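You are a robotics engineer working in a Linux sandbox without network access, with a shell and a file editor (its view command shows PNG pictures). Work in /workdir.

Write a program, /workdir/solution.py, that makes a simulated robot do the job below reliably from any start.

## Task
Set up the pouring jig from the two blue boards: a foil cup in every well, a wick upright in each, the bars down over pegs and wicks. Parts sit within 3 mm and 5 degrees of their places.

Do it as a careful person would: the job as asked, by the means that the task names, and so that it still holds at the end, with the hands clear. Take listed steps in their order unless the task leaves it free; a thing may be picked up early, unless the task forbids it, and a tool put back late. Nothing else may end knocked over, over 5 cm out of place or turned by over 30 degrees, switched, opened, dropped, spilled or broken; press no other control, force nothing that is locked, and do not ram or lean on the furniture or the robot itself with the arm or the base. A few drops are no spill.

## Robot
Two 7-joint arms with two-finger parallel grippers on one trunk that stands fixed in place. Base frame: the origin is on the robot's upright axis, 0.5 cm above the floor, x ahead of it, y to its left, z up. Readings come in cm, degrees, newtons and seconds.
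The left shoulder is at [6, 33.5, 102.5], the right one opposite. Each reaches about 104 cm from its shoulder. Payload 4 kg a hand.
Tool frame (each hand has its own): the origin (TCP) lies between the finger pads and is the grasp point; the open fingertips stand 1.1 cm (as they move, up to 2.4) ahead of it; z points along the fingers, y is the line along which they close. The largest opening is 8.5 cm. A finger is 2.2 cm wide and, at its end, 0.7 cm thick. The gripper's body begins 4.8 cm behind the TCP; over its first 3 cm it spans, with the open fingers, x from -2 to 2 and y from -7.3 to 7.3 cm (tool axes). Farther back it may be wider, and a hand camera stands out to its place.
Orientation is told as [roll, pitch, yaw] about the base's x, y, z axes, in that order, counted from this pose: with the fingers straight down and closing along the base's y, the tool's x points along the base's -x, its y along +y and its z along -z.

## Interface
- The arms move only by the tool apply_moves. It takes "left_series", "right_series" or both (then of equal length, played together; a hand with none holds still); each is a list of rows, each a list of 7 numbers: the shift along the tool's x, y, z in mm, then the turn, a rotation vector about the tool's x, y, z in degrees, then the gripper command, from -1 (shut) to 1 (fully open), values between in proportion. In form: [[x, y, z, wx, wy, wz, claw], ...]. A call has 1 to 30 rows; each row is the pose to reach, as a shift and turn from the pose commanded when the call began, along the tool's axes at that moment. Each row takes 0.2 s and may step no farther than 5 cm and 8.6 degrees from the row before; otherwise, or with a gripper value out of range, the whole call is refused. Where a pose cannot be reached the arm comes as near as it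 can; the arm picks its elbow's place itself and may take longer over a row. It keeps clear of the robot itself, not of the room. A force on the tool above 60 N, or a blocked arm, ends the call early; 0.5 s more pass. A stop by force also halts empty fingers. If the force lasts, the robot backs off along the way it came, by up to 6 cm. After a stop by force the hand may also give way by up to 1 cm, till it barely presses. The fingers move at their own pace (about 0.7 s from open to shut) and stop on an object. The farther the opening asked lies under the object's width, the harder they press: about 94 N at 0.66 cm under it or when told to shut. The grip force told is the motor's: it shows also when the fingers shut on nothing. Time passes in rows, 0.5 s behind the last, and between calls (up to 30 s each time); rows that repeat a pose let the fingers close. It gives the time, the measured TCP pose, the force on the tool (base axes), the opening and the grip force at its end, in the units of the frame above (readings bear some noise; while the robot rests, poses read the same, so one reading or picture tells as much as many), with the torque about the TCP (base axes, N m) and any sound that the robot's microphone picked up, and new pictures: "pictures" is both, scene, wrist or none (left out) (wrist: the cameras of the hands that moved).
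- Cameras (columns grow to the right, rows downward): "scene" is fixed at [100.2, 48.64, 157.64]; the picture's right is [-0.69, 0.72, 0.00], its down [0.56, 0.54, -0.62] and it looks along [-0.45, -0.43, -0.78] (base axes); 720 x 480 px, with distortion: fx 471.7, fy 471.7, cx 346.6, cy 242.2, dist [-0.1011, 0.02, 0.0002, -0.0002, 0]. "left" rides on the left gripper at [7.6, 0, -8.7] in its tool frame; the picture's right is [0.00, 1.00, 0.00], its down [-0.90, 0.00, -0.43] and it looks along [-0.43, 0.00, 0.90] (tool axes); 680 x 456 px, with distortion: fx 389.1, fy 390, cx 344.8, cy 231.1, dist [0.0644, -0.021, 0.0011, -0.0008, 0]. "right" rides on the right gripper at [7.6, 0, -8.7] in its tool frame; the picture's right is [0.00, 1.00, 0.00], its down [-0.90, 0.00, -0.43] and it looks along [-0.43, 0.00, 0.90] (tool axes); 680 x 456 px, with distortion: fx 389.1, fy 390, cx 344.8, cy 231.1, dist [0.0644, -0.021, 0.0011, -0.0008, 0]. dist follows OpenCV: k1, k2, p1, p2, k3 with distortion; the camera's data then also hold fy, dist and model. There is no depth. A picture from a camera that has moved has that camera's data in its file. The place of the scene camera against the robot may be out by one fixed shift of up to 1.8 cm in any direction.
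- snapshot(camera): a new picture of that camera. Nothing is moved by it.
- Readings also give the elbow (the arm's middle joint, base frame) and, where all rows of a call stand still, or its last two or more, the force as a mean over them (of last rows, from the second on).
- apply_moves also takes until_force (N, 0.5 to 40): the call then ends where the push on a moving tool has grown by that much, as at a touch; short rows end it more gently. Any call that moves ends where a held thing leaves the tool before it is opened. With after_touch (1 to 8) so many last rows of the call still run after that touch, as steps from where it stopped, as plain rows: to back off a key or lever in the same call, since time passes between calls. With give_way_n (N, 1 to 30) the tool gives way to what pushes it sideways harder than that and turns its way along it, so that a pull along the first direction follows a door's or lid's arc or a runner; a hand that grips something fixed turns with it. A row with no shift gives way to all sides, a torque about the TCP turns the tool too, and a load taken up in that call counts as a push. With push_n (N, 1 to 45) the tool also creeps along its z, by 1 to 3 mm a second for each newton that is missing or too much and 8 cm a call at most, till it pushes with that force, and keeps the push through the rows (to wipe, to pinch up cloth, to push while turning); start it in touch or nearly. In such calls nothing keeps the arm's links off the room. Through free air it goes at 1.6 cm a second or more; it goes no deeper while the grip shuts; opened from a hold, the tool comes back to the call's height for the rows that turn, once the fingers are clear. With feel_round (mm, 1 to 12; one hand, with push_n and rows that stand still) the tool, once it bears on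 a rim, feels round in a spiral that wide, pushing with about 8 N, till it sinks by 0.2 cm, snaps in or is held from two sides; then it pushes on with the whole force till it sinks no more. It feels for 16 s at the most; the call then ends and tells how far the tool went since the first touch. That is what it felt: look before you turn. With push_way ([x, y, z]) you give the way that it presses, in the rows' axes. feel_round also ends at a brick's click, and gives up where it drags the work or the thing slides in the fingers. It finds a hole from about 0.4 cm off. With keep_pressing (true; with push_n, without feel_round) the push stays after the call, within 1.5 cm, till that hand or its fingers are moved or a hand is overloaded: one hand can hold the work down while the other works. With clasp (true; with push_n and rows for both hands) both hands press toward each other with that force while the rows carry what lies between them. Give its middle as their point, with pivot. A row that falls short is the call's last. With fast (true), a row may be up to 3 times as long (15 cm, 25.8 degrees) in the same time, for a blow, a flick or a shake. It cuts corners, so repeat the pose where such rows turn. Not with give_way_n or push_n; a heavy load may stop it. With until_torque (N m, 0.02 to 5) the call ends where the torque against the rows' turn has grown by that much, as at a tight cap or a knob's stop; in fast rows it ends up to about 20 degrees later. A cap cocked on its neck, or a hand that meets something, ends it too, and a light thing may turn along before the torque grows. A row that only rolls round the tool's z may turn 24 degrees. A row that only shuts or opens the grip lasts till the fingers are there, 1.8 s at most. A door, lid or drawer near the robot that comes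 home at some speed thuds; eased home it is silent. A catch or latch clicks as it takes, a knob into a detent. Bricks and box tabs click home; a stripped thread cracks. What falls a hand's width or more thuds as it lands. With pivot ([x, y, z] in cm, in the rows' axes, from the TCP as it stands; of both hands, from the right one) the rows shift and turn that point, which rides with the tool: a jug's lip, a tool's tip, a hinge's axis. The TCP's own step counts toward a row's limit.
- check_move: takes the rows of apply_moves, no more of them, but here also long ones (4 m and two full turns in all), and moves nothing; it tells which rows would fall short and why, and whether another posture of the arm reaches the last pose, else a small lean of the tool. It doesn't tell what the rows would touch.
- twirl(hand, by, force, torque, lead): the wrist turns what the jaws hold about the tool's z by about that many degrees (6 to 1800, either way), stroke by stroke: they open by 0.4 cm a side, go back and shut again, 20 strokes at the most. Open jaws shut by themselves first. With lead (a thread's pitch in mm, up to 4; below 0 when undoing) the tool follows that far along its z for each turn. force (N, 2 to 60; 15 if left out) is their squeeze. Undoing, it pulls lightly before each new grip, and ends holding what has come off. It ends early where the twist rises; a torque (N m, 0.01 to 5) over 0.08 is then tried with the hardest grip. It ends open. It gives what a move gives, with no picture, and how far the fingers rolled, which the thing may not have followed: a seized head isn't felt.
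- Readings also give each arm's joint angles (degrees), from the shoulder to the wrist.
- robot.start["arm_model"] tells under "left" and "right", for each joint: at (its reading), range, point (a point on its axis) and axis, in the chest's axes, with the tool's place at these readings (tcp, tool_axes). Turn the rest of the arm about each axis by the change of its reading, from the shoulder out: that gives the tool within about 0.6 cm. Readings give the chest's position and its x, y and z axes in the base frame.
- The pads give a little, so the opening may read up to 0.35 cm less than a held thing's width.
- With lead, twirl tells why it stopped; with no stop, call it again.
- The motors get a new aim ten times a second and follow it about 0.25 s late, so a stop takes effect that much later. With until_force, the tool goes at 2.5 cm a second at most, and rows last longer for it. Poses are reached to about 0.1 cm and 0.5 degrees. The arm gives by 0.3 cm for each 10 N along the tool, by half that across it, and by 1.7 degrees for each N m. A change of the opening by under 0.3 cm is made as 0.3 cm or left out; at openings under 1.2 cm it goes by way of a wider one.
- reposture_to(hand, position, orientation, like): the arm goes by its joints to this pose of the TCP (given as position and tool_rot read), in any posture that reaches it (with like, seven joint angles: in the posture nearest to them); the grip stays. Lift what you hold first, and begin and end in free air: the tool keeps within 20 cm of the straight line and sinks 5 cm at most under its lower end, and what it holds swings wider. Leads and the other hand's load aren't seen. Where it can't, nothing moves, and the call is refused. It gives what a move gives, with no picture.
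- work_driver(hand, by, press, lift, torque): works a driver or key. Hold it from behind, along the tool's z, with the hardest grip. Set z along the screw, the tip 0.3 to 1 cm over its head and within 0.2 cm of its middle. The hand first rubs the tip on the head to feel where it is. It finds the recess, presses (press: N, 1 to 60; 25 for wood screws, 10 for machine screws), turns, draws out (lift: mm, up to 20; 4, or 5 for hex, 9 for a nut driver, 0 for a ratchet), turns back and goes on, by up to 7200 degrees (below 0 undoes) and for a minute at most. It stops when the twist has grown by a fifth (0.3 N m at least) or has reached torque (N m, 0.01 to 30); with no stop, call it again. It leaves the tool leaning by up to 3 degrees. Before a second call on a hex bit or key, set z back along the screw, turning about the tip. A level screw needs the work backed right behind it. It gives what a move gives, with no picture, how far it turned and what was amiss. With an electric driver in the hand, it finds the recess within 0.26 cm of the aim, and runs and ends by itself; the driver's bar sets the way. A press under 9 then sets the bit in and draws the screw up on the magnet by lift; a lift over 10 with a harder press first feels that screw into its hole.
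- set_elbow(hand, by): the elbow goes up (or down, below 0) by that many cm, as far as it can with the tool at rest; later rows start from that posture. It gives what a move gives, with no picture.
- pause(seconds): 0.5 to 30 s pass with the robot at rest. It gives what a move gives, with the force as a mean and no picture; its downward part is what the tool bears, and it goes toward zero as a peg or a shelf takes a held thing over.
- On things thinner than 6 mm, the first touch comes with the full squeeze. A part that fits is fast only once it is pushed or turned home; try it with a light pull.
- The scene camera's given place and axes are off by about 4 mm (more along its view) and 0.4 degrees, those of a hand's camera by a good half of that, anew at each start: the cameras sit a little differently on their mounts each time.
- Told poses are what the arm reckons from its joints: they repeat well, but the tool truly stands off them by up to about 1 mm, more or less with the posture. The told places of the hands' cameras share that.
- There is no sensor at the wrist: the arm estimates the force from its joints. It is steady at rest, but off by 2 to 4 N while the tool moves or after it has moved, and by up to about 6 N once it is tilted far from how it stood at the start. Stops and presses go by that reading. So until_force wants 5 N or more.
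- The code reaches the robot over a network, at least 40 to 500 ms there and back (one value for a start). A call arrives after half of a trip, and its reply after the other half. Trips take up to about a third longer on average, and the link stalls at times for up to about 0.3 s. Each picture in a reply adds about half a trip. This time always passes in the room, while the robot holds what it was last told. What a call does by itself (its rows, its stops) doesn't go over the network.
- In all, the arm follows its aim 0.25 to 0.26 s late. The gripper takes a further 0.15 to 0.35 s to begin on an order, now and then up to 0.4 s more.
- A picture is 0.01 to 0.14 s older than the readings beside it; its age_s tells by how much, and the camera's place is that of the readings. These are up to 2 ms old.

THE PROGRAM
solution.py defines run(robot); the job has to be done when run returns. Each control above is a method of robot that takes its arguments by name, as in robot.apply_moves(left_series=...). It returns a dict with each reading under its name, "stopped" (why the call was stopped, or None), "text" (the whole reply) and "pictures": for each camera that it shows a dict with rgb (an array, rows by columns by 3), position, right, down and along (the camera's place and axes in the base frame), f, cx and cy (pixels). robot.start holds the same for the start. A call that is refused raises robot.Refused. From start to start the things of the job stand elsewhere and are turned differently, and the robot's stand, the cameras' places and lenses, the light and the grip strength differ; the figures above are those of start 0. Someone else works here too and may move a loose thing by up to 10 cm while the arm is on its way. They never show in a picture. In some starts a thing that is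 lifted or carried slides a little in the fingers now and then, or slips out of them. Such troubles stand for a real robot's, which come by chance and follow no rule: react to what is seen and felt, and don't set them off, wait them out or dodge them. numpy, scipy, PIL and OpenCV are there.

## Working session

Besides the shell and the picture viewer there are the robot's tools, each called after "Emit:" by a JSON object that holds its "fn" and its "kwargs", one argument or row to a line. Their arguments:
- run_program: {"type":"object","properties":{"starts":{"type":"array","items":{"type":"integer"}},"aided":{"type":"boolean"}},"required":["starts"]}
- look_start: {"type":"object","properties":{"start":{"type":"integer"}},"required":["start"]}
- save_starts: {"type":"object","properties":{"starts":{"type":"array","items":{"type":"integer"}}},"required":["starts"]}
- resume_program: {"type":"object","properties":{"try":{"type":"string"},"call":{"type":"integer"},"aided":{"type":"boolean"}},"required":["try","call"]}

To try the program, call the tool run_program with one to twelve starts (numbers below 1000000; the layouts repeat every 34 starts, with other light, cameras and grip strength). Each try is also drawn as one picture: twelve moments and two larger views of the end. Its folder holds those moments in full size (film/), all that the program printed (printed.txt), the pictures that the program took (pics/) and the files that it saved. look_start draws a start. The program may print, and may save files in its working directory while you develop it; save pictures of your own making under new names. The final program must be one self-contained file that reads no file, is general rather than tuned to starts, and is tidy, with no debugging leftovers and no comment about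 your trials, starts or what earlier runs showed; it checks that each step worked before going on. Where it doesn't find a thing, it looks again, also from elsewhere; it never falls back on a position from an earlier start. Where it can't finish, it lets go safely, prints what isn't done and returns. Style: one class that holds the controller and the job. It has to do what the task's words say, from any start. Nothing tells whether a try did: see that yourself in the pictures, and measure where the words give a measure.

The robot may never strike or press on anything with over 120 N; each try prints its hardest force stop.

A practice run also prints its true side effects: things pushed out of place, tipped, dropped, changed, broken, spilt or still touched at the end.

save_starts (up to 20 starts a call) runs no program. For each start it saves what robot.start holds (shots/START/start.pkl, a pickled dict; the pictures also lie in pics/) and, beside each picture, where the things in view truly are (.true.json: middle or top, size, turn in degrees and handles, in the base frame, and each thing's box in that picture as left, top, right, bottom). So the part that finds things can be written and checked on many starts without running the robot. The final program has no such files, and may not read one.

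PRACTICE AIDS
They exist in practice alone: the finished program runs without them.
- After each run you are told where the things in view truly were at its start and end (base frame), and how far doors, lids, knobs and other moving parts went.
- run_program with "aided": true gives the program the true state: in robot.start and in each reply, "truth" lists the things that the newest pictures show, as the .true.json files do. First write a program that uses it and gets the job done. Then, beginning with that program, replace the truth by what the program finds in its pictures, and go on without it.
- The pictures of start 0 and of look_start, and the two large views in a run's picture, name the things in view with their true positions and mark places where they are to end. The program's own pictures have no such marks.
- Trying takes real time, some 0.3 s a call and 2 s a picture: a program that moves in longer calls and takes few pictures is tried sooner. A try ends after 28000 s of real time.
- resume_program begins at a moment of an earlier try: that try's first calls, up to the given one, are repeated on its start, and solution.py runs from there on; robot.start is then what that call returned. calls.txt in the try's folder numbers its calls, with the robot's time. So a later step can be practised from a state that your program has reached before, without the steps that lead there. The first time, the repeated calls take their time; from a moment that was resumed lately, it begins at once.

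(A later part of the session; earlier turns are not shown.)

```bash
cd /workdir && wc -l src/*.py && cat src/p1.py
```

```text
   13 src/c0.py
   27 src/dbg.py
  364 src/p1.py
   84 src/p2.py
  195 src/p3.py
   51 src/p4.py
  230 src/p5.py
  540 src/p6.py
   24 src/x1.py
   24 src/x2.py
 1552 total
"""Sets up a tea light pouring jig: a cup in every well, a wick in every cup, bars on top.

Lengths are in cm, angles in degrees, places in the robot's base frame.
"""
from contextlib import suppress
from functools import cache
from itertools import permutations, product
from types import SimpleNamespace as Record

import cv2
import numpy as np
from scipy.spatial.transform import Rotation

# The robot.
HANDS = ("left", "right")
SHOULDER = {"left": np.array([6.0, 33.5, 102.5]), "right": np.array([6.0, -33.5, 102.5])}
UPPER_ARM, FOREARM, WRIST_BACK = 42.1, 31.4, 31.0
WRIST_NEAR, WRIST_FAR = 28.0, 71.8      # how far the wrist's centre may be from the shoulder
WRIST_ALOFT = np.array([48.0, 0.0, 34.0])
CAMERA_AT = np.array([7.6, 0.0, -8.7])
CAMERA_TILT = 25.5
WIDE_OPEN = 8.5
FELT = 0.19                             # the least mean grip force that stands out from the noise
UP = np.array([0.0, 0.0, 1.0])
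DOWN = np.diag([1.0, -1.0, -1.0])       # tool axes with the fingers down and the camera ahead
TOLD_ZERO = np.diag([-1.0, 1.0, -1.0])  # tool axes from which the robot counts its orientations
HAND_BOXES = [(-2.0, 2.0, -4.0, 4.0, -7.8, -4.8), (-4.3, 4.3, -4.3, 4.3, -31.0, -7.8),
              (3.5, 9.8, -2.2, 2.2, -12.5, -8.0), (4.3, 7.5, -4.7, 4.7, -17.0, -14.0)]
PAD_EDGES = np.array([                  # edges of an open finger that its camera sees, in the tool frame
    [(1.1, 4.91, -2.4), (1.1, 4.91, -0.8)], [(1.1, 4.4, -2.4), (1.1, 4.4, 0.3)],
    [(-1.1, 4.26, -2.4), (-1.1, 4.26, 0.2)], [(-0.4, 4.25, 1.06), (0.4, 4.25, 1.06)],
    [(1.0, 4.38, 0.85), (1.0, 4.75, 0.85)], [(0.68, 4.5, -2.65), (0.68, 4.8, -2.65)]])

# The things. Heights count from the table top.
TABLE_GUESS = 76.0                      # only where the first look begins
JIG_HALF, JIG_TOP, WELL_FLOOR, WELL_RADIUS = np.array([12.5, 7.1]), 1.9, 1.4, 2.1
PEG_TOP, PEG_CAP = 5.5, 5.38
SAFE_HEIGHT = 6.4                       # nothing moves sideways below this
COLUMNS = (-8.7, -2.9, 2.9, 8.7)
WELLS = np.array([(a, b, WELL_FLOOR) for a in COLUMNS for b in (-2.6, 2.6)])
PEGS = np.array([(a, b, PEG_CAP) for a in COLUMNS for b in (-5.9, 5.9)])
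BOARD_TOP = 0.8
BOARD_HALF = {"left": np.array([9.75, 9.75]), "right": np.array([13.0, 8.5])}
CUP_RADIUS, CUP_HEIGHT, CUP_FLOOR = 1.94, 1.6, 1.58
WICK_LENGTH, TAB_RADIUS = 3.5, 0.625
LYING_TILT, LYING_HEIGHT = 98.5, 0.38   # how a wick rests on its tab's edge and its tip
BAR_HALF, BAR_HOLES, HOLE_RADII = np.array([7.0, 0.9, 0.45]), (-5.9, -2.6, 2.6, 5.9), (0.51, 0.45, 0.45, 0.51)

# Where a camera looks from: its aim's shift outward and to the left, its distance, its tilt outward
# and to the left, and its spin.
OVERHEAD_STATIONS = [(-3, 0, 30, 0, 0, 0), (-3, 0, 28, 12, 15, 0)]
CALIBRATION_STATIONS = [(0, 0, 22, 0, 20, 60), (-7, 0, 22, -10, 0, 25), (0, 0, 22, 0, -20, -60),
                        (0, 9, 22, 20, 0, -25), (0, 0, 17, 8, 0, 0), (0, -9, 22, 10, 0, 10)]
JIG_STATIONS = [(-2, 5, 22, -5, -22, 0), (-2, 4, 22, 25, 0, 0), (-2, -4, 22, 25, 0, 0), (-2, -5, 22, -5, 22, 0),
                (-2, 0, 24, -8, 0, 0)]
BOARD_STATIONS = [(-8, 8, 27, 10, -10, 0), (2, 8, 27, 0, -10, 0), (3, 0, 27, -3, 0, 0),
                  (2, -8, 27, 0, 10, 0), (-8, -8, 27, 10, 10, 0), (-9, 0, 27, 12, 0, 0)]
WIDE_STATIONS = [(17 * np.cos(a) - 3, 19 * np.sin(a), 30, 5, 0, 0) for a in np.radians(range(180, -180, -40))]
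CLOSE_STATIONS = [(-1, 0, 21, 24, -17, 0), (-1, 0, 21, 24, 17, 0), (-1, 0, 21, -8, 0, 0)]


# ---------------------------------------------------------------- geometry

def unit(v):
    return v / np.linalg.norm(v, axis=-1, keepdims=True)


def turn(axis, degrees):
    return cv2.Rodrigues(np.asarray(axis, float) * np.radians(degrees))[0]


def heading(v):
    return np.degrees(np.arctan2(v[1], v[0]))


def wrap(degrees, period=360.0):
    return (degrees + period / 2) % period - period / 2


def tilt_of(axis):
    return np.degrees(np.arctan2(np.hypot(axis[0], axis[1]), axis[2]))


def swing(axis):
    """The shortest turn from upright to that axis."""
    return turn(unit(np.array([1e-9 - axis[1], axis[0], 0.0])), tilt_of(axis))


def thing_at(middle, axes, score=1.0):
    """A cup, wick or bar; the last of its axes is upright once it is in place."""
    return Record(middle=middle, axes=axes, axis=axes[:, 2], score=score)


def distance(one, other):
    return np.linalg.norm(one.middle - other.middle)


def placed(pose, points):
    """Points of a thing that stands level at pose (x, y, z, yaw), in the base frame."""
    return np.asarray(points, float) @ turn(UP, pose[3]).T + pose[:3]


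def tip_ahead(opening):
    """How far the finger tips stand ahead of the TCP."""
    return np.interp(opening, [1.8, 3.0, 4.5, 6.0, 8.5], [2.42, 2.35, 2.17, 1.88, 1.1])


def finger_boxes(opening):
    """One finger and its links as boxes in the tool frame: (half x, y from, y to, z from, z to)."""
    y, z = opening / 2, tip_ahead(opening)
    return [(1.1, y, y + 0.7, z - 1.2, z), (1.15, y, y + 1.35, z - 3.75, z - 1.2),
            (1.4, y, y + 3.2, z - 5.2, z - 3.75), (1.9, min(y, 2.0), min(y + 5.6, 7.3), -7.8, z - 5.2)]


def outline(half, z, step):
    """Points round a rectangle, and the outward direction at each."""
    points, normals = [], []
    for axis, sign in product((0, 1), (-1, 1)):
        for along in np.arange(0.6 - half[1 - axis], half[1 - axis] - 0.5, step):
            point, normal = np.array([along, along, z]), np.zeros(3)
            point[axis], normal[axis] = sign * half[axis], sign
            points.append(point)
            normals.append(normal)
    return np.array(points), np.array(normals)


# ---------------------------------------------------------------- pictures

def make_view(picture, opening, camera):
    """A hand camera's picture with its corrected place and the pixels that the fingers leave free."""
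    axes = np.stack([picture[k] for k in ("right", "down", "along")], 1).astype(float)
    view = Record(rgb=picture["rgb"].astype(np.float32), told=(np.array(picture["position"], float), axes),
                  focal=np.array([picture["f"], picture["fy"]]), dist=picture["dist"],
                  middle=np.array([picture["cx"], picture["cy"]]))
    view.log = np.log(cv2.GaussianBlur(view.rgb, (0, 0), 0.7) + 12)
    view.blue = view.log[..., 2] - view.log[..., 0]
    view.pale = (view.log[..., 0] + view.log[..., 2]) / 2 - np.abs(view.blue - camera.grey)
    on_tool = mounted(Record(**{**vars(view), "told": camera.told}), camera.mount)
    hidden = np.zeros(view.blue.shape, np.uint8)
    for (x, y0, y1, z0, z1), side in product(finger_boxes(opening), (-1, 1)):
        corners = product((-x, x), (side * y0, side * y1), (max(z0, -6.0), min(z1 + 0.6, tip_ahead(opening))))
        cv2.fillConvexPoly(hidden, cv2.convexHull(project(on_tool, list(corners)).astype(np.int32)), 1)
    hidden = cv2.dilate(hidden, np.ones((15, 15), np.uint8))
    hidden[:3], hidden[-3:], hidden[:, :3], hidden[:, -3:] = 1, 1, 1, 1
    view.free = (1 - hidden).astype(np.float32)
    return mounted(view, camera.mount)


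def mounted(view, mount):
    """The view with its camera shifted and turned by mount, in the camera's own axes."""
    eye, axes = view.told
    view.eye = eye + axes @ mount[:3]
    view.axes = axes @ Rotation.from_rotvec(mount[3:], degrees=True).as_matrix()
    return view


def project(view, points):
    local = (np.asarray(points, float) - view.eye) @ view.axes
    x, y = np.moveaxis(local[..., :2] / np.maximum(local[..., 2:], 0.5), -1, 0)
    k1, k2, p1, p2, k3 = view.dist
    r = np.minimum(x * x + y * y, 2.0)
    gain = 1 + r * (k1 + r * (k2 + r * k3))
    bent = [x * gain + 2 * p1 * x * y + p2 * (r + 2 * x * x), y * gain + 2 * p2 * x * y + p1 * (r + 2 * y * y)]
    return np.stack(bent, -1) * view.focal + view.middle


def scale_at(view, point):
    """Pixels per cm at that point."""
    return view.focal[0] / max((point - view.eye) @ view.axes[:, 2], 3.0)


def sample(image, pixels):
    grid = np.ascontiguousarray(pixels, np.float32).reshape(len(pixels) if pixels.ndim > 1 else 1, -1, 2)
    values = cv2.remap(image, grid, None, cv2.INTER_LINEAR, borderMode=cv2.BORDER_REPLICATE)
    return values.reshape(pixels.shape[:-1] + image.shape[2:])


def in_sight(view, points):
    return sample(view.free, project(view, points)) > 0.99


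def level_grid(middle, half, step):
    """A level grid of points round middle; rows run along x."""
    xs, ys = (np.arange(-h, h + step / 2, step) for h in half)
    return np.stack(np.broadcast_arrays(xs[:, None], ys[None], 0.0), -1) + middle


def crest(profiles):
    """Where each row is highest, counted from its middle to a part of a sample, and how high."""
    rows, best = np.arange(len(profiles)), profiles[:, 1:-1].argmax(1) + 1
    a, b, c = (profiles[rows, best + k] for k in (-1, 0, 1))
    part = np.clip((a - c) / np.minimum(2 * (a - 2 * b + c), -1e-9), -1, 1)
    return best + part - (profiles.shape[1] - 1) / 2, np.where((b >= a) & (b >= c), b, 0.0)


def cross_cuts(view, points, tangents, reach):
    """Short pixel lines across a curve: their middles, directions and samples half a pixel apart."""
    pixels = project(view, points)
    along = unit(project(view, points + 0.05 * tangents) - pixels + 1e-9)
    across = np.stack([-along[:, 1], along[:, 0]], 1)
    count = int(2 * reach * scale_at(view, points.mean(0))) + 4
    return pixels, across, pixels[:, None] + across[:, None] * np.arange(-count, count + 1)[:, None] / 2


def find_edges(view, points, tangents, reach):
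    """The sharpest change of colour across a curve: pixels, directions across, and which count."""
    pixels, across, cuts = cross_cuts(view, points, tangents, reach)
    colours = cv2.GaussianBlur(sample(view.rgb, cuts), (9, 1), 1.6)
    shift, sharp = crest(np.linalg.norm(colours[:, 2:] - colours[:, :-2], axis=2))
    return pixels + across * shift[:, None] / 2, across, (sharp > 4) & (sample(view.free, cuts).min(1) > 0.99)


def find_spot(view, image, point, radius, reach):
    """The round bright spot of image nearest to a point: its pixel and its contrast."""
    scale, pixel = scale_at(view, point), project(view, point)
    size, span = radius * scale, int(reach * scale) + 2
    pad = int(4 * size) + 2
    steps = np.arange(-span - pad, span + pad + 1.0)
    patch = sample(image, np.stack(np.meshgrid(steps, steps), -1) + pixel)
    blob = cv2.GaussianBlur(patch, (0, 0), 0.6 * size) - cv2.GaussianBlur(patch, (0, 0), 1.1 * size)
    blob = blob[pad:-pad, pad:-pad]
    row, column = np.unravel_index(blob.argmax(), blob.shape)
    shift, contrast = crest(np.array([blob[row], blob[:, column]]))
    return pixel + shift, contrast.min() * (sample(view.free, pixel + shift) > 0.99)


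def robust_fit(misses, state, scale, stiffness):
    """Gauss-Newton steps in which large misses count less and less; stiffness draws the state to zero."""
    state = np.array(state, float)
    spring = np.eye(len(state)) * stiffness
    for width in scale * np.array([4.0, 2.5, 1.5, 1.0, 1.0, 1.0]):
        miss = misses(state)
        slopes = np.stack([(misses(state + 1e-3 * step) - miss) / 1e-3 for step in np.eye(len(state))], 1)
        weighed = slopes / (1 + (miss[:, None] / width) ** 2)
        state -= np.linalg.solve(weighed.T @ slopes + spring + 1e-3 * np.eye(len(state)),
                                 weighed.T @ miss + spring @ state)
    return state


def stamp(points, weights, step):
    """A filter kernel that sums weights at these level offsets."""
    cells = np.round(points[:, :2] / step).astype(int)
    half = np.abs(cells).max()
    kernel = np.zeros((2 * half + 1, 2 * half + 1), np.float32)
    np.add.at(kernel, tuple((cells + half).T), weights)
    return kernel


def slide(image, kernel):
    return cv2.filter2D(image.astype(np.float32), -1, kernel, borderType=cv2.BORDER_REPLICATE)


def ring_scores(view, grid, step, radius, faint):
    """For each point of a level grid, how much of a ring round it is lined with edges (1 at most)."""
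    pixels = project(view, grid)
    flat = cv2.GaussianBlur(sample(view.log, pixels), (0, 0), 0.6)
    edge = ((np.gradient(flat, axis=0) + 1j * np.gradient(flat, axis=1)) ** 2).mean(2)
    edge *= sample(view.free, pixels) / (np.abs(edge) + faint ** 2)
    angles = np.linspace(0, 2 * np.pi, 180, endpoint=False)
    ring = radius * np.stack([np.cos(angles), np.sin(angles)], 1)
    return (slide(edge.real, stamp(ring, np.cos(2 * angles) / 180, step))
            + slide(edge.imag, stamp(ring, np.sin(2 * angles) / 180, step)))


# ---------------------------------------------------------------- finding the jig and the boards

def search_jig(views, table, middle, half):
    """The pose at which eight rings lie like the wells, or None."""
    step = 0.16
    grid = level_grid([*middle[:2], table + JIG_TOP], half, step)
    rings = np.max([ring_scores(v, grid + UP * rise, step, radius, 0.025) for v in views
                    for rise, radius in ((0.0, WELL_RADIUS), (WELL_FLOOR + CUP_HEIGHT - JIG_TOP, CUP_RADIUS))], 0)
    rings = cv2.GaussianBlur(cv2.dilate(rings, np.ones((3, 3), np.uint8)), (0, 0), 0.8)
    best, pose = 0.38, None
    for yaw in np.arange(-180.0, 0.0, 1.5):
        score = slide(rings, stamp(WELLS @ turn(UP, yaw).T, 1 / 8, step))
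        if score.max() > best:
            best, pose = score.max(), np.array([*grid.reshape(-1, 3)[score.argmax()][:2], table, yaw])
    return pose


def jig_marks(view, pose, reach):
    """The jig's peg caps and top edges in a view: their points on the jig, pixels and directions."""
    points, normals = outline(JIG_HALF, JIG_TOP, 1.2)
    world, outward = placed(pose, points), normals @ turn(UP, pose[3]).T
    pixels, across, good = find_edges(view, world, np.cross(UP, outward), reach)
    good &= ((view.eye - world) * outward).sum(1) < 0
    marks = list(zip(points[good], pixels[good], across[good]))
    for peg in PEGS:
        pixel, contrast = find_spot(view, view.blue, placed(pose, peg), 0.22, reach)
        if contrast > 0.04:
            marks += [(peg, pixel, way) for way in np.eye(2)]
    return [np.array([m[k] for m in marks]).reshape(-1, size) for k, size in enumerate((3, 2, 2))]


def mark_misses(view, pose, marks):
    points, pixels, across = marks
    return ((project(view, placed(pose, points)) - pixels) * across).sum(1)


def fit_jig(views, pose, reaches=(0.5, 0.25), freedom=3):
    """Refines the jig's x, y and yaw (with freedom 4, also its height); tells if its marks agree."""
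    ways = np.eye(4)[[0, 1, 3, 2][:freedom]]
    for reach in reaches:
        marks = [jig_marks(v, pose, reach) for v in views]

        def misses(x):
            return np.concatenate([mark_misses(v, pose + x @ ways, m) for v, m in zip(views, marks)])
        pose = pose + robust_fit(misses, np.zeros(freedom), 3 * reach, 0.3) @ ways
    agree = np.abs(misses(np.zeros(freedom))) < 2.5
    pegs = agree[np.concatenate([points[:, 2] == PEG_CAP for points, _, _ in marks])].reshape(-1, 2).all(1).sum()
    due = sum(in_sight(view, placed(pose, PEGS)).sum() for view in views)
    return pose, agree.sum() > max(9, 0.55 * len(agree)) and pegs > 0.4 * due


def calibrate(views, pose, camera):
    """Sets the camera's true place and its grey from its finger pads and views all round the jig.

    Gives the jig's pose, or None where the views do not agree on one.
    """
    pads = Record(**{**vars(views[0]), "told": camera.told, "free": np.ones_like(views[0].free),
                     "rgb": np.mean([v.rgb for v in views], 0)})
    ends = np.concatenate([PAD_EDGES, PAD_EDGES * [1, -1, 1]])
    points = np.linspace(ends[:, 0], ends[:, 1], 6).reshape(-1, 3)
    tangents = np.tile(unit(ends[:, 1] - ends[:, 0]), (6, 1))
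    state = np.r_[fit_jig(views, pose, (1.0, 0.6), 4)[0], camera.mount]
    for reach, scale, pad_weight in ((0.6, 1.5, 0), (0.3, 0.6, 0), (0.3, 1.0, 4), (0.2, 0.6, 4)):
        marks = [jig_marks(mounted(v, state[4:]), state[:4], reach) for v in views]
        pixels, across, good = find_edges(mounted(pads, state[4:]), points, tangents, reach / 2.5)

        def misses(x):
            on_jig = [mark_misses(mounted(v, x[4:]), x[:4], m) for v, m in zip(views, marks)]
            on_pads = ((project(mounted(pads, x[4:]), points) - pixels) * across).sum(1)[good]
            return np.concatenate(on_jig + [on_pads] * pad_weight)
        state = robust_fit(misses, state, scale, scale ** 2 * np.repeat([0, 20, 60], [4, 5, 1]))
    alone = [fit_jig([mounted(view, state[4:])], state[:4]) for view in views]
    if sum(not found or np.abs(pose - state[:4])[:2].max() > 0.2 for pose, found in alone) > 1:
        return None
    camera.mount = state[4:]
    face = list(product([1.1], (-4.65, 4.65), np.linspace(-2.3, 0.0, 8)))
    red, _, blue = np.log(sample(pads.rgb, project(mounted(pads, camera.mount), face)).mean(0) + 12)
    camera.grey = blue - red
    return state[:4]


def search_board(views, table, middle, half, board_half):
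    """The pose of the blue rectangle of that size, or None."""
    step = 0.3
    grid = level_grid([*middle[:2], table + BOARD_TOP], half, step)
    slope, seen = np.zeros((2,) + grid.shape[:2]), 1e-6
    for view in views:
        pixels = project(view, grid)
        change = np.array(np.gradient(cv2.GaussianBlur(sample(view.blue, pixels), (0, 0), 0.8)))
        free = sample(view.free, pixels)
        slope, seen = slope + free * change / (np.hypot(*change) + 0.12), seen + free
    points, normals = outline(board_half, 0.0, step)
    best, pose = 0.3, None
    for yaw in np.arange(-180.0, 0.0, 1.5):
        spin = turn(UP, yaw).T
        score = sum(slide(slope[k] / seen, stamp(points @ spin, -(normals @ spin)[:, k] / len(points), step))
                    for k in (0, 1))
        if score.max() > best:
            best, pose = score.max(), np.array([*grid.reshape(-1, 3)[score.argmax()][:2], table, yaw])
    return pose
```

```bash
cd /workdir && cat src/p6.py
```

```text
class JigSetter:
    """The controller and the job. One arm works at a time; a step that did not work raises RuntimeError."""

    def __init__(self, robot):
        self.robot, self.state = robot, robot.start
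        self.arms = {hand: self.new_arm(hand) for hand in HANDS}
        self.arm = self.arms["left"]
        self.table = TABLE_GUESS
        self.board = {}
        self.loose = {kind.name: [] for kind in KINDS}
        self.seated = {kind.name: {} for kind in KINDS}
        self.astray = []                # wicks that stand off the middle of their cups
        self.rests = []                 # where the bars lay at first
        self.failed = []                # grasps that came to nothing
        self.held = None

    def new_arm(self, hand):
        """What is kept of an arm: its orders, its camera, and the jig's pose as that camera sees it."""
        picture, (position, axes) = self.robot.snapshot(camera=hand)["pictures"][hand], self.pose(hand)
        own = np.stack([picture[k] for k in ("right", "down", "along")], 1)
        camera = Record(told=((picture["position"] - position) @ axes, axes.T @ own), mount=np.zeros(6), grey=0.0)
        return Record(hand=hand, aim=(position, axes), opening=WIDE_OPEN, camera=camera, jig=None)

    # ------------------------------------------------------------ moving

    def reading(self, name, hand=None):
        return self.state[f"{hand or self.arm.hand}_{name}"]

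    def pose(self, hand=None):
        turned = Rotation.from_euler("xyz", self.reading("tool_rot", hand), degrees=True).as_matrix()
        return np.array(self.reading("position", hand), float), turned @ TOLD_ZERO

    def arrived(self):
        (position, axes), (aim, aim_axes) = self.pose(), self.arm.aim
        return np.linalg.norm(position - aim) < 0.2 and np.linalg.norm(axes - aim_axes) < 0.025

    def send(self, poses, **options):
        position, axes = self.arm.aim
        rows = [[*(10 * (p - position) @ axes), *Rotation.from_matrix(axes.T @ a).as_rotvec(degrees=True),
                 2 * self.arm.opening / WIDE_OPEN - 1] for p, a in poses]
        self.state = self.robot.apply_moves(**{self.arm.hand + "_series": np.array(rows).tolist()}, **options)
        self.arm.aim = self.pose() if self.state["stopped"] else poses[-1]

    def follow(self, poses, **options):
        """Runs the hand through these poses, one a row; tells whether it got to the last."""
        for first in range(0, len(poses), 21):
            self.send(poses[first:first + 21], **options)
            if not self.arrived():
                self.send([self.arm.aim] * 2)
            if self.state["stopped"] or not self.arrived():
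                self.arm.aim = self.pose()
                return False
        return True

    def path(self, *legs):
        """The rows from the present pose through these legs (pose, cm a row), with one more to settle."""
        poses = [self.arm.aim]
        for pose, pace in legs:
            poses += path_between(self.arm.hand, poses[-1], pose, pace)
        return poses[1:] + poses[-1:]

    def raised(self, pose, more=0.0):
        """The pose, lifted till the hand and what it holds are over the pegs."""
        floor = self.table + SAFE_HEIGHT + more + (self.held.kind.hang if self.held else 0.0)
        return shifted(pose, UP * max(floor - lowest(pose, 2.0), 0.0))

    def travel(self, pose):
        """Goes to a pose, or right over it, without ever coming below the safe height."""
        hand, pose = self.arm.hand, self.raised(pose)
        for attempt in range(3):
            if attempt == 1:
                self.unwind(pose)
            way = [in_reach(hand, self.raised(p)) for p in self.path((pose, 3.0 if self.held else 4.0))[:-2]]
            there = self.follow(self.path(*[(p, 4.8) for p in way + [pose]]))
            self.check_hold()
            flipped = abs(self.reading("joint angles")[4]) > 110
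            if there and (attempt or self.held or not flipped):
                return
        raise RuntimeError(f"the {hand} hand did not get where it was sent")

    def unwind(self, pose):
        """Rises, then goes by the joints to a place high over that pose, with the elbow up and the wrist plain."""
        hand = self.arm.hand
        self.follow(self.path((self.raised(self.arm.aim, 12.0), 3.0)))
        position = SHOULDER[hand] + turn(UP, heading(pose[0] - SHOULDER[hand])) @ WRIST_ALOFT + WRIST_BACK * pose[1][:, 2]
        orientation = Rotation.from_matrix(pose[1] @ TOLD_ZERO).as_euler("xyz", degrees=True)
        with suppress(self.robot.Refused):
            self.state = self.robot.reposture_to(hand=hand, position=position.tolist(), orientation=orientation.tolist(),
                                                 like=plain_joints(hand, pose).tolist())
        print("unwind", hand, np.round(self.pose()[0] - position), np.round(self.reading("joint angles"))) if self.arm.jig is not None else 0  # DEBUG
        self.arm.aim = self.pose()

    def rise(self):
        for _ in range(2):
            if self.follow(self.path((self.raised(self.arm.aim), 1.2))):
                return

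    def grip(self, opening):
        self.arm.opening = opening
        self.follow([self.arm.aim])

    def park(self):
        shoulder = SHOULDER[self.arm.hand]
        azimuth = 40 * np.sign(shoulder[1])
        self.travel((shoulder + turn(UP, azimuth) @ [50, 0, 6], tool_axes(azimuth, 5)))

    def use(self, hand):
        """Makes that arm the one at work, with the other out of its way."""
        if hand != self.arm.hand:
            self.park()
            self.arm = self.arms[hand]
        if self.arm.jig is not None:
            self.table = self.arm.jig[2]

    # ------------------------------------------------------------ looking

    def picture(self):
        picture = self.robot.snapshot(camera=self.arm.hand)["pictures"][self.arm.hand]
        return make_view(picture, self.reading("gripper_width"), self.arm.camera)

    def look(self, middle, stations):
        """Pictures of a place from stations (aim outward, aim to the left, distance, tilts, spin)."""
        self.arm.opening = self.arm.opening if self.held else WIDE_OPEN
        middle, views = np.array([*middle[:2], self.table + 1.5]), []
        outward = turn(UP, heading(middle - SHOULDER[self.arm.hand]))
        for ahead, aside, *station in stations:
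            pose = view_pose(self.arm.hand, middle + outward @ [ahead, aside, 0], *station)
            if pose is not None:
                with suppress(RuntimeError):
                    self.travel(pose)
                views.append(self.picture())
        if not views:
            raise RuntimeError(f"a place is too far for the {self.arm.hand} camera")
        return views

    def find_jig(self, views):
        """Searches these views for the jig, then looks at it from right above."""
        pose = search_jig(views, self.table, (66, 0), (30, 45))
        if pose is not None:
            views = self.look(pose, OVERHEAD_STATIONS)
            pose = search_jig(views[:1], self.table, pose, (24, 24))
        if pose is None:
            raise RuntimeError("the jig is not in sight")
        return pose, views

    def get_bearings(self, ahead):
        """Finds the table, the jig and the boards, and learns how each camera truly sits."""
        over = {}
        for hand in HANDS:
            self.use(hand)
            over[hand] = self.look([ahead, 0.8 * SHOULDER[hand][1]], [(0, 0, 44, 0, 0, 0)])
        for hand in reversed(HANDS):
            self.use(hand)
            pose, views = self.find_jig(over["left"] + over["right"])
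            self.arm.jig = calibrate(views + self.look(pose, CALIBRATION_STATIONS), pose, self.arm.camera)
            if self.arm.jig is None:
                raise RuntimeError("the pictures of the jig do not agree")
            self.table = self.arm.jig[2]
        views = [mounted(view, self.arms[hand].camera.mount) for hand in HANDS for view in over[hand]]
        boards = [search_board(views, self.table, (64, SHOULDER[hand][1]), (32, 45), BOARD_HALF[hand]) for hand in HANDS]
        if any(board is None for board in boards):
            raise RuntimeError("a blue board is not in sight")
        self.board = dict(zip(HANDS, boards))

    def track_jig(self, views):
        """Brings the jig's pose up to date; where it has been moved, finds it anew and tells so."""
        before = self.arm.jig
        pose, found = fit_jig(views, before)
        moved = not found
        if moved:
            pose, views = self.find_jig(self.look(before, [(-3, 0, 40, 0, 0, 0)]))
            pose, found = fit_jig(views, np.r_[pose[:2], before[2], pose[3]], (0.8, 0.5, 0.25))
            pose[3] = before[3] + wrap(pose[3] - before[3], 180)
        if not found:
            raise RuntimeError("the jig is not in sight")
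        self.arm.jig = pose
        return moved

    def seat(self, kind, index):
        """A part of that kind as it is to end up."""
        return thing_at(placed(self.arm.jig, [*kind.seats[index], kind.level]), turn(UP, self.arm.jig[3] + 90))

    def empty(self, kind):
        return [index for index in range(len(kind.seats)) if index not in self.seated[kind.name]]

    def inspect(self):
        """Looks at the jig from all sides, and notes which seats hold a part that sits right."""
        views = self.look(self.arm.jig, JIG_STATIONS)
        if self.track_jig(views):
            views = self.look(self.arm.jig, JIG_STATIONS)
        self.astray = []
        for kind in reversed(KINDS):
            for index in range(len(kind.seats)):
                self.check_seat(kind, index, views)
        return views

    def check_seat(self, kind, index, views):
        """Notes and tells whether a part sits right in that seat. One view alone gives a rough check."""
        seat, rough = self.seat(kind, index), len(views) == 1
        covered = kind is WICK and index // 2 in self.seated["bar"]
        if kind is WICK and not rough:
            part = fit_tip(views, seat) if covered else search_cup_floor(views, seat)
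        else:
            part = kind.fit(views, seat)
        print("sits", kind.name, index, len(views), np.round(part.middle - seat.middle, 2), round(tilt_of(part.axis), 1), round(part.score, 2))  # DEBUG
        self.seated[kind.name].pop(index, None)
        if part.score > (0.25 if rough else 0.45):
            if distance(part, seat) < kind.slack + 0.1 * (rough or covered) and tilt_of(part.axis) < 5 + 5 * rough:
                self.seated[kind.name][index] = part
            elif kind is WICK:
                self.astray.append(thing_at(part.middle, part.axes))
        return index in self.seated[kind.name]

    def search(self, kind, views, middle, half):
        """The parts of that kind in an area, without the pegs that look like wicks."""
        pegs = placed(self.arm.jig, PEGS)
        return [part for part in kind.search(views, self.table, middle, half)
                if kind is not WICK or np.linalg.norm((pegs - part.middle)[:, :2], axis=1).min() > 0.7 * part.axis[2]]

    def survey(self, kind, views):
        """Finds the loose parts on and round the board and the jig; looks farther where some are missing."""
        board, jig = self.board[kind.hand], self.arm.jig
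        for stations, margin in ((BOARD_STATIONS, 11), (WIDE_STATIONS, 18)):
            views = views + self.look(board, stations)
            for each in [kind] + [BAR] * (kind is WICK):
                found = self.search(each, views, (board + jig) / 2, np.abs(board - jig)[:2] / 2 + 12 + margin)
                self.loose[each.name] = [
                    part for part in best_apart(found + self.astray * (each is WICK), 0.0, 0.9)
                    if min(gaps(part.middle[None], solid)[0] for solid in self.furniture()[1:]) < margin
                    and all(distance(part, other) > 1.2 for other in self.seated[each.name].values())]
            print("survey", kind.name, [(np.round(p.middle, 1).tolist(), round(tilt_of(p.axis)), round(float(p.score), 2)) for p in self.loose[kind.name]])  # DEBUG
            if sum(part.score > 0.75 for part in self.loose[kind.name]) >= len(self.empty(kind)):
                break
        self.rests = self.rests or [thing_at(bar.middle, bar.axes) for bar in self.loose["bar"]]

    # ------------------------------------------------------------ choosing grasps

    def furniture(self):
        """The table, the jig and the two boards."""
        jig = self.arm.jig
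        return [block(jig[:3] - 10 * UP, np.eye(3), (200, 200, 10)), slab(jig, JIG_HALF, JIG_TOP)] + [
            slab(np.r_[pose[:2], self.table, pose[3]], BOARD_HALF[side], BOARD_TOP) for side, pose in self.board.items()]

    def obstacles(self, but):
        """The pegs, and all parts but one."""
        solids = [tube(peg, UP, 0.0, (0.25, PEG_TOP)) for peg in placed(self.arm.jig, PEGS * [1, 1, 0])]
        for kind in KINDS:
            for part in self.loose[kind.name] + list(self.seated[kind.name].values()):
                if part is not but:
                    solids += kind.solids(part)
        return solids

    def failures_at(self, point):
        return [axes for position, axes in self.failed if np.linalg.norm((point - position)[:2]) < 2.5]

    def doubt(self, pose):
        """What it costs to try a grasp again that is like one that failed."""
        return sum(2.0 * max(1 - np.linalg.norm(pose[1] - axes), 0) for axes in self.failures_at(pose[0]))

    def best_pose(self, hand, kind, part, grip, opening, solids):
        return cheapest(hand, [(self.doubt(pose), pose) for pose in grip_poses(kind, part, grip)], opening, solids)

    def plan_transfer(self, hand, kind, part, goal):
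        """The best poses in which to take a part and to set it down at goal, or None."""
        solids, plans = self.furniture() + self.obstacles(part), []
        for grip in kind.grips:
            take_cost, take = self.best_pose(hand, kind, part, grip, kind.opening, solids)
            put_cost, put = self.best_pose(hand, kind, goal, grip, kind.release, solids)
            plans.append((grip[0] + take_cost + put_cost, (take, put)))
        return least(plans)[1]

    def plan_seating(self, kind, part, seat):
        """The pose, near the present one, that brings the held part from where it is into its seat."""
        turns = [seat.axes @ turn(UP, azimuth) @ part.axes.T for azimuth in kind.azimuths]
        options = [(10 * np.linalg.norm(rotation - np.eye(3)),
                    carried(self.pose(), part.middle, rotation, seat.middle + kind.drop * UP)) for rotation in turns]
        pose = cheapest(self.arm.hand, options, kind.release, self.furniture() + self.obstacles(None), 0.25)[1]
        if pose is None:
            raise RuntimeError(f"the {kind.name} cannot be seated as it is held")
        return pose

    def free_spots(self, but):
        """Places on the right board that are far from all else."""
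        board = np.r_[self.board["right"][:2], self.table, self.board["right"][3]]
        spots = placed(board, level_grid([0, 0, BOARD_TOP], BOARD_HALF["right"] - 3, 0.5).reshape(-1, 3))
        room = np.min([gaps(spots + 1.5 * UP, solid) for solid in self.obstacles(but)], 0)
        return peaks(room, spots, min(4.0, room.max() - 0.1), 5.0, 4)

    def plan_righting(self, wick):
        """Poses in which to take a lying wick and stand it up, or else to lay it down handier; or None."""
        hand, solids = self.arm.hand, self.furniture() + self.obstacles(wick)
        spots, foot, plans = self.free_spots(wick), foot_of(wick), []
        for lean in np.r_[np.arange(20, 150, 7.5), -np.arange(20, 150, 7.5)]:
            options = [(cost + self.doubt(pose), pose) for cost, pose in crossing_poses(wick, lean)]
            if tilt_of(-options[0][1][1][:, 2]) > 62:
                continue
            take_cost, take = cheapest(hand, options, WICK.opening, solids + wick_solids(wick)[1:])
            if take is None:
                continue
            take = sunk(take, solids[:4])
            upright = wick.axes.T @ take[1]
            options = []
            for spot, azimuth in product(spots, range(0, 360, 15)):
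                for slant in (0, 10, 20):
                    rotation = turn(UP, azimuth) @ turn(upright[:, 1], -slant * np.sign(lean)) @ wick.axes.T
                    goal = spot + UP * (0.15 + TAB_RADIUS * np.sin(np.radians(slant)))
                    options.append(((slant / 20) ** 2 + (abs(lean) - slant) / 30, carried(take, foot, rotation, goal)))
                rotation = turn(UP, azimuth) @ turn(unit(np.cross(UP, wick.axis)), LYING_TILT - tilt_of(wick.axis))
                retake = tips_at(spot, tool_axes(heading(-rotation @ wick.axis), 56), 0.0)
                options.append((8 + 2 * strain(hand, retake), carried(take, wick.middle, rotation, spot + 0.7 * UP)))
            put_cost, put = cheapest(hand, options, WICK.release, solids)
            plans.append((take_cost + put_cost, (take, put)))
        print("righting", round(least(plans)[0], 1), [(round(tilt_of(-p[1][:, 2])), round(twist_of(hand, p))) for p in least(plans)[1] or []])  # DEBUG
        return least(plans)[1]

    # ------------------------------------------------------------ taking and placing

    def measure(self, kind, part):
        """Brings a part's place up to date from close by."""
        views = self.look(part.middle, CLOSE_STATIONS)
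        found = self.search(kind, views, part.middle, (kind.span, kind.span))
        if not lies(kind, part):
            found += best_apart([kind.fit(views, part)], 0.45 if kind is WICK else 0.75, 0.0)
        found = [p for p in found if distance(p, part) < 1.5]
        if not found:
            raise RuntimeError(f"a {kind.name} is not where it was seen")
        vars(part).update(vars(max(found, key=lambda p: p.score - distance(p, part) / 3)))

    def approach(self, kind, part, pose):
        """Goes over a part and makes sure that it is still there."""
        self.travel(pose)
        again = kind.fit([self.picture()], part)
        print("approach", kind.name, np.round(part.middle, 2), round(part.score, 2), np.round(again.middle - part.middle, 2), round(again.score, 2), round(tilt_of(-pose[1][:, 2])))  # DEBUG
        if again.score < 0.35 or distance(again, part) > 1.0:
            raise RuntimeError(f"a {kind.name} has been moved")

    def take(self, kind, part, pose):
        """Goes down round a part, grips it and lifts it."""
        closing = pose[1][:, 1]
        near = shifted(pose, 1.5 * (UP - closing[2] * closing))
        self.grip(kind.opening)
        self.follow(self.path((self.raised(near), 1.0), (near, 0.5), (pose, 0.3)), until_force=8)
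        if np.linalg.norm(self.pose()[0] - pose[0]) > 0.3:
            raise RuntimeError(f"something is in the way beside a {kind.name}")
        self.close_on(kind)
        self.held = Record(kind=kind, taken=self.pose())
        self.check_hold()
        self.rise()
        self.check_hold()

    def close_on(self, kind):
        """Grips a part. On a foil cup the fingers come in by tiny steps, at most one past their first touch."""
        if kind is not CUP:
            return self.grip(max(kind.width - 0.6, 0.0))
        forces = [0.0]
        for opening in (3.83, 3.79, 3.75, 3.72, 3.69):
            if self.arm.opening < opening + 0.35:
                self.grip(opening + 0.4)
            self.grip(opening)
            forces.append(self.squeeze())
            if forces[-1] > 3 * FELT or forces[-2] > FELT:
                break
        if max(forces) < FELT:
            raise RuntimeError("the fingers found no cup")

    def squeeze(self):
        """The grip force as a mean of several readings, in which even a light touch shows."""
        forces = [self.reading("grip_force")]
        while len(forces) < 4 and sum(forces) < 1.2:
            self.state = self.robot.pause(seconds=0.5)
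            forces.append(self.reading("grip_force"))
        return np.mean(forces)

    def check_hold(self):
        if self.held:
            kind = self.held.kind
            if "left the" in (self.state["stopped"] or "") or not 0.4 < self.reading("gripper_width") / kind.width < 2:
                self.held = None
                raise RuntimeError(f"the {kind.name} is not in the fingers")

    def put(self, pose):
        """Lowers what is held to that pose, lets go and rises clear."""
        kind, near = self.held.kind, shifted(pose, 0.7 * UP)
        self.travel(pose)
        if self.follow(self.path((near, kind.pace)), until_force=kind.push) or self.pose()[0][2] < near[0][2] + 0.5:
            self.follow(self.path((pose, 0.2)) + [pose], until_force=7)
        self.check_hold()
        print("put", kind.name, np.round(self.pose()[0] - pose[0], 2), self.reading("wrist_force"))  # DEBUG
        if self.pose()[0][2] > near[0][2] + 0.2:
            raise RuntimeError(f"a {kind.name} caught on something on its way down")
        self.held = None
        self.grip(kind.release)
        self.rise()

    def fetch(self, kind, part, plan):
        """Takes a part as plan() says and carries it over the pose that this gives for setting it down.

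        Gives that pose, or None where there is no plan.
        """
        self.failed.append((part.middle, np.zeros((3, 3))))
        self.measure(kind, part)
        poses = plan()
        if poses is None:
            return None
        self.failed[-1] = part.middle, poses[0][1]
        self.approach(kind, part, poses[0])
        self.take(kind, part, poses[0])
        self.travel(poses[1])
        return poses[1]

    def transfer(self, kind, part, goal):
        """Brings a part to the place that goal() gives; tells whether a way to do so was found."""
        if not self.fetch(kind, part, lambda: self.plan_transfer(self.arm.hand, kind, part, goal())):
            return False
        self.loose[kind.name] = [p for p in self.loose[kind.name] if p is not part]
        self.seated[kind.name] = {i: p for i, p in self.seated[kind.name].items() if p is not part}
        view, over = self.picture(), self.pose()
        print("held", kind.name, np.round(riding(part, self.held.taken, over).middle, 2).tolist(), np.round(riding(part, self.held.taken, over).axes, 4).tolist())  # DEBUG
        part = slid(kind, view, between_pads(riding(part, self.held.taken, over), over))
        print("slid", np.round(part.middle, 2), round(tilt_of(part.axis), 1), round(part.score, 2))  # DEBUG
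        if part.score < 0.5:
            self.held = self.held if self.squeeze() > FELT else None
            raise RuntimeError(f"the {kind.name} is not in the fingers as it was taken")
        jig, found = fit_jig([view], self.arm.jig)
        if not found or np.abs(placed(jig, PEGS) - placed(self.arm.jig, PEGS)).max() > 0.2:
            self.track_jig(self.look(self.arm.jig, OVERHEAD_STATIONS))
        self.put(self.plan_seating(kind, riding(between_pads(part, over), over, self.pose()), goal()))
        return True

    def stand_up(self, wick):
        """Stands a lying wick up on the board, if need be after laying it down handier; tells whether it stands."""
        for _ in range(3):
            pose = self.fetch(WICK, wick, lambda: self.plan_righting(wick))
            if pose is None:
                break
            after = riding(wick, self.held.taken, pose)
            self.put(pose)
            self.failed.pop()
            vars(wick).update(vars(wick_on(foot_of(after), UP if tilt_of(after.axis) < 30 else after.axis, 1.0)))
            if not lies(WICK, wick):
                return True
        return False

    def let_go(self):
        """Puts back what the hand still holds, and leaves it open over the pegs."""
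        if not self.held and self.arm.opening < WIDE_OPEN:
            self.grip(min(self.reading("gripper_width") + 0.5, WIDE_OPEN))
        self.rise()
        if self.held:
            with suppress(RuntimeError):
                self.travel(self.held.taken)
                self.put(shifted(self.held.taken, 0.1 * UP))
        if self.held:
            kind, self.held = self.held.kind, None
            self.grip(kind.release)
        self.rise()

    # ------------------------------------------------------------ the job

    def serve(self, kind, index):
        """Fills a seat with the handiest part; tells whether there was one that this arm can bring there.

        For a seat that the arm on the parts' side cannot reach, the other arm may also take a seated part.
        """
        seat, jig = self.seat(kind, index), self.furniture()[1]
        reaches = {hand: self.plan_transfer(hand, kind, seat, seat) for hand in {kind.hand, self.arm.hand}}
        if not reaches[self.arm.hand]:
            return False

        def bother(part):
            return (len(self.failures_at(part.middle)) + lies(kind, part) + 30 * max(0.78 - part.score, 0)
                    - 5 * (gaps(part.middle[None] - 2.5 * UP, jig)[0] < 0.5) + min(distance(part, seat), 5) - part.score / 2)
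        spare = [] if reaches[kind.hand] else list(self.seated[kind.name].values())
        parts = [p for p in sorted(self.loose[kind.name], key=bother) + spare if len(self.failures_at(p.middle)) < 6]
        if not any((not lies(kind, part) or self.stand_up(part))
                   and self.transfer(kind, part, lambda: self.seat(kind, index)) for part in parts):
            return False
        self.grip(WIDE_OPEN)
        if not self.check_seat(kind, index, [self.picture()]):
            raise RuntimeError(f"a {kind.name} does not seem to sit right")
        self.failed.pop()
        return True

    def uncover(self, kind):
        """Takes back a bar that lies over a seat whose cup or wick is not right; tells whether there was one."""
        seats = np.array([self.seat(kind, index).middle for index in self.empty(kind)])
        bars = [bar for bar in self.loose["bar"] + list(self.seated["bar"].values())
                if gaps(seats, bar_solids(bar)[0]).min() < CUP_RADIUS and len(self.failures_at(bar.middle)) < 2]
        rests = [rest for rest in self.rests if all(distance(rest, bar) > 2.5 for bar in self.loose["bar"])]
        return any(self.transfer(BAR, bar, lambda: rest) for bar, rest in product(bars, rests))

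    def fill(self, kind):
        """Serves the empty seats: first where a loose part is near, then from far to near. Tells if all were."""
        def order(index):
            seat = self.seat(kind, index)
            return (min([distance(part, seat) for part in self.loose[kind.name]] + [4.0]),
                    -np.linalg.norm(seat.middle - SHOULDER[self.arm.hand]))
        return all([self.serve(kind, index) for index in sorted(self.empty(kind), key=order)])

    def work(self):
        """Inspects the jig and fills its lowest unfinished layer, over and over, till all is seen to sit right."""
        most, setbacks, helping = 0, 0, False
        while setbacks < 10:
            try:
                if not self.board:
                    self.get_bearings((62, 70, 54)[setbacks % 3])
                views = self.inspect()
                kind = next((kind for kind in KINDS if self.empty(kind)), None)
                if kind is None:
                    return
                count = sum(len(seats) for seats in self.seated.values())
                most, setbacks = max(most, count), 0 if count > most else setbacks
                if (self.arm.hand == kind.hand) == helping:
                    self.use(HANDS[self.arm.hand == "left"])
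                    views = self.inspect()
                self.survey(kind, views)
                if kind is BAR or not self.uncover(kind):
                    helping = not self.fill(kind) and not helping
            except RuntimeError as mishap:
                print(f"Looking again: {mishap}.")
                self.let_go()
            setbacks += 1

    def run(self):
        try:
            self.work()
        except (RuntimeError, self.robot.Refused) as trouble:
            print(f"Giving up: {trouble}.")
            self.let_go()
        with suppress(RuntimeError):
            self.park()
        for kind in KINDS:
            if self.empty(kind):
                print(f"Not done: {len(self.empty(kind))} of the {len(kind.seats)} {kind.name}s are not in place.")


def run(robot):
    JigSetter(robot).run()
```

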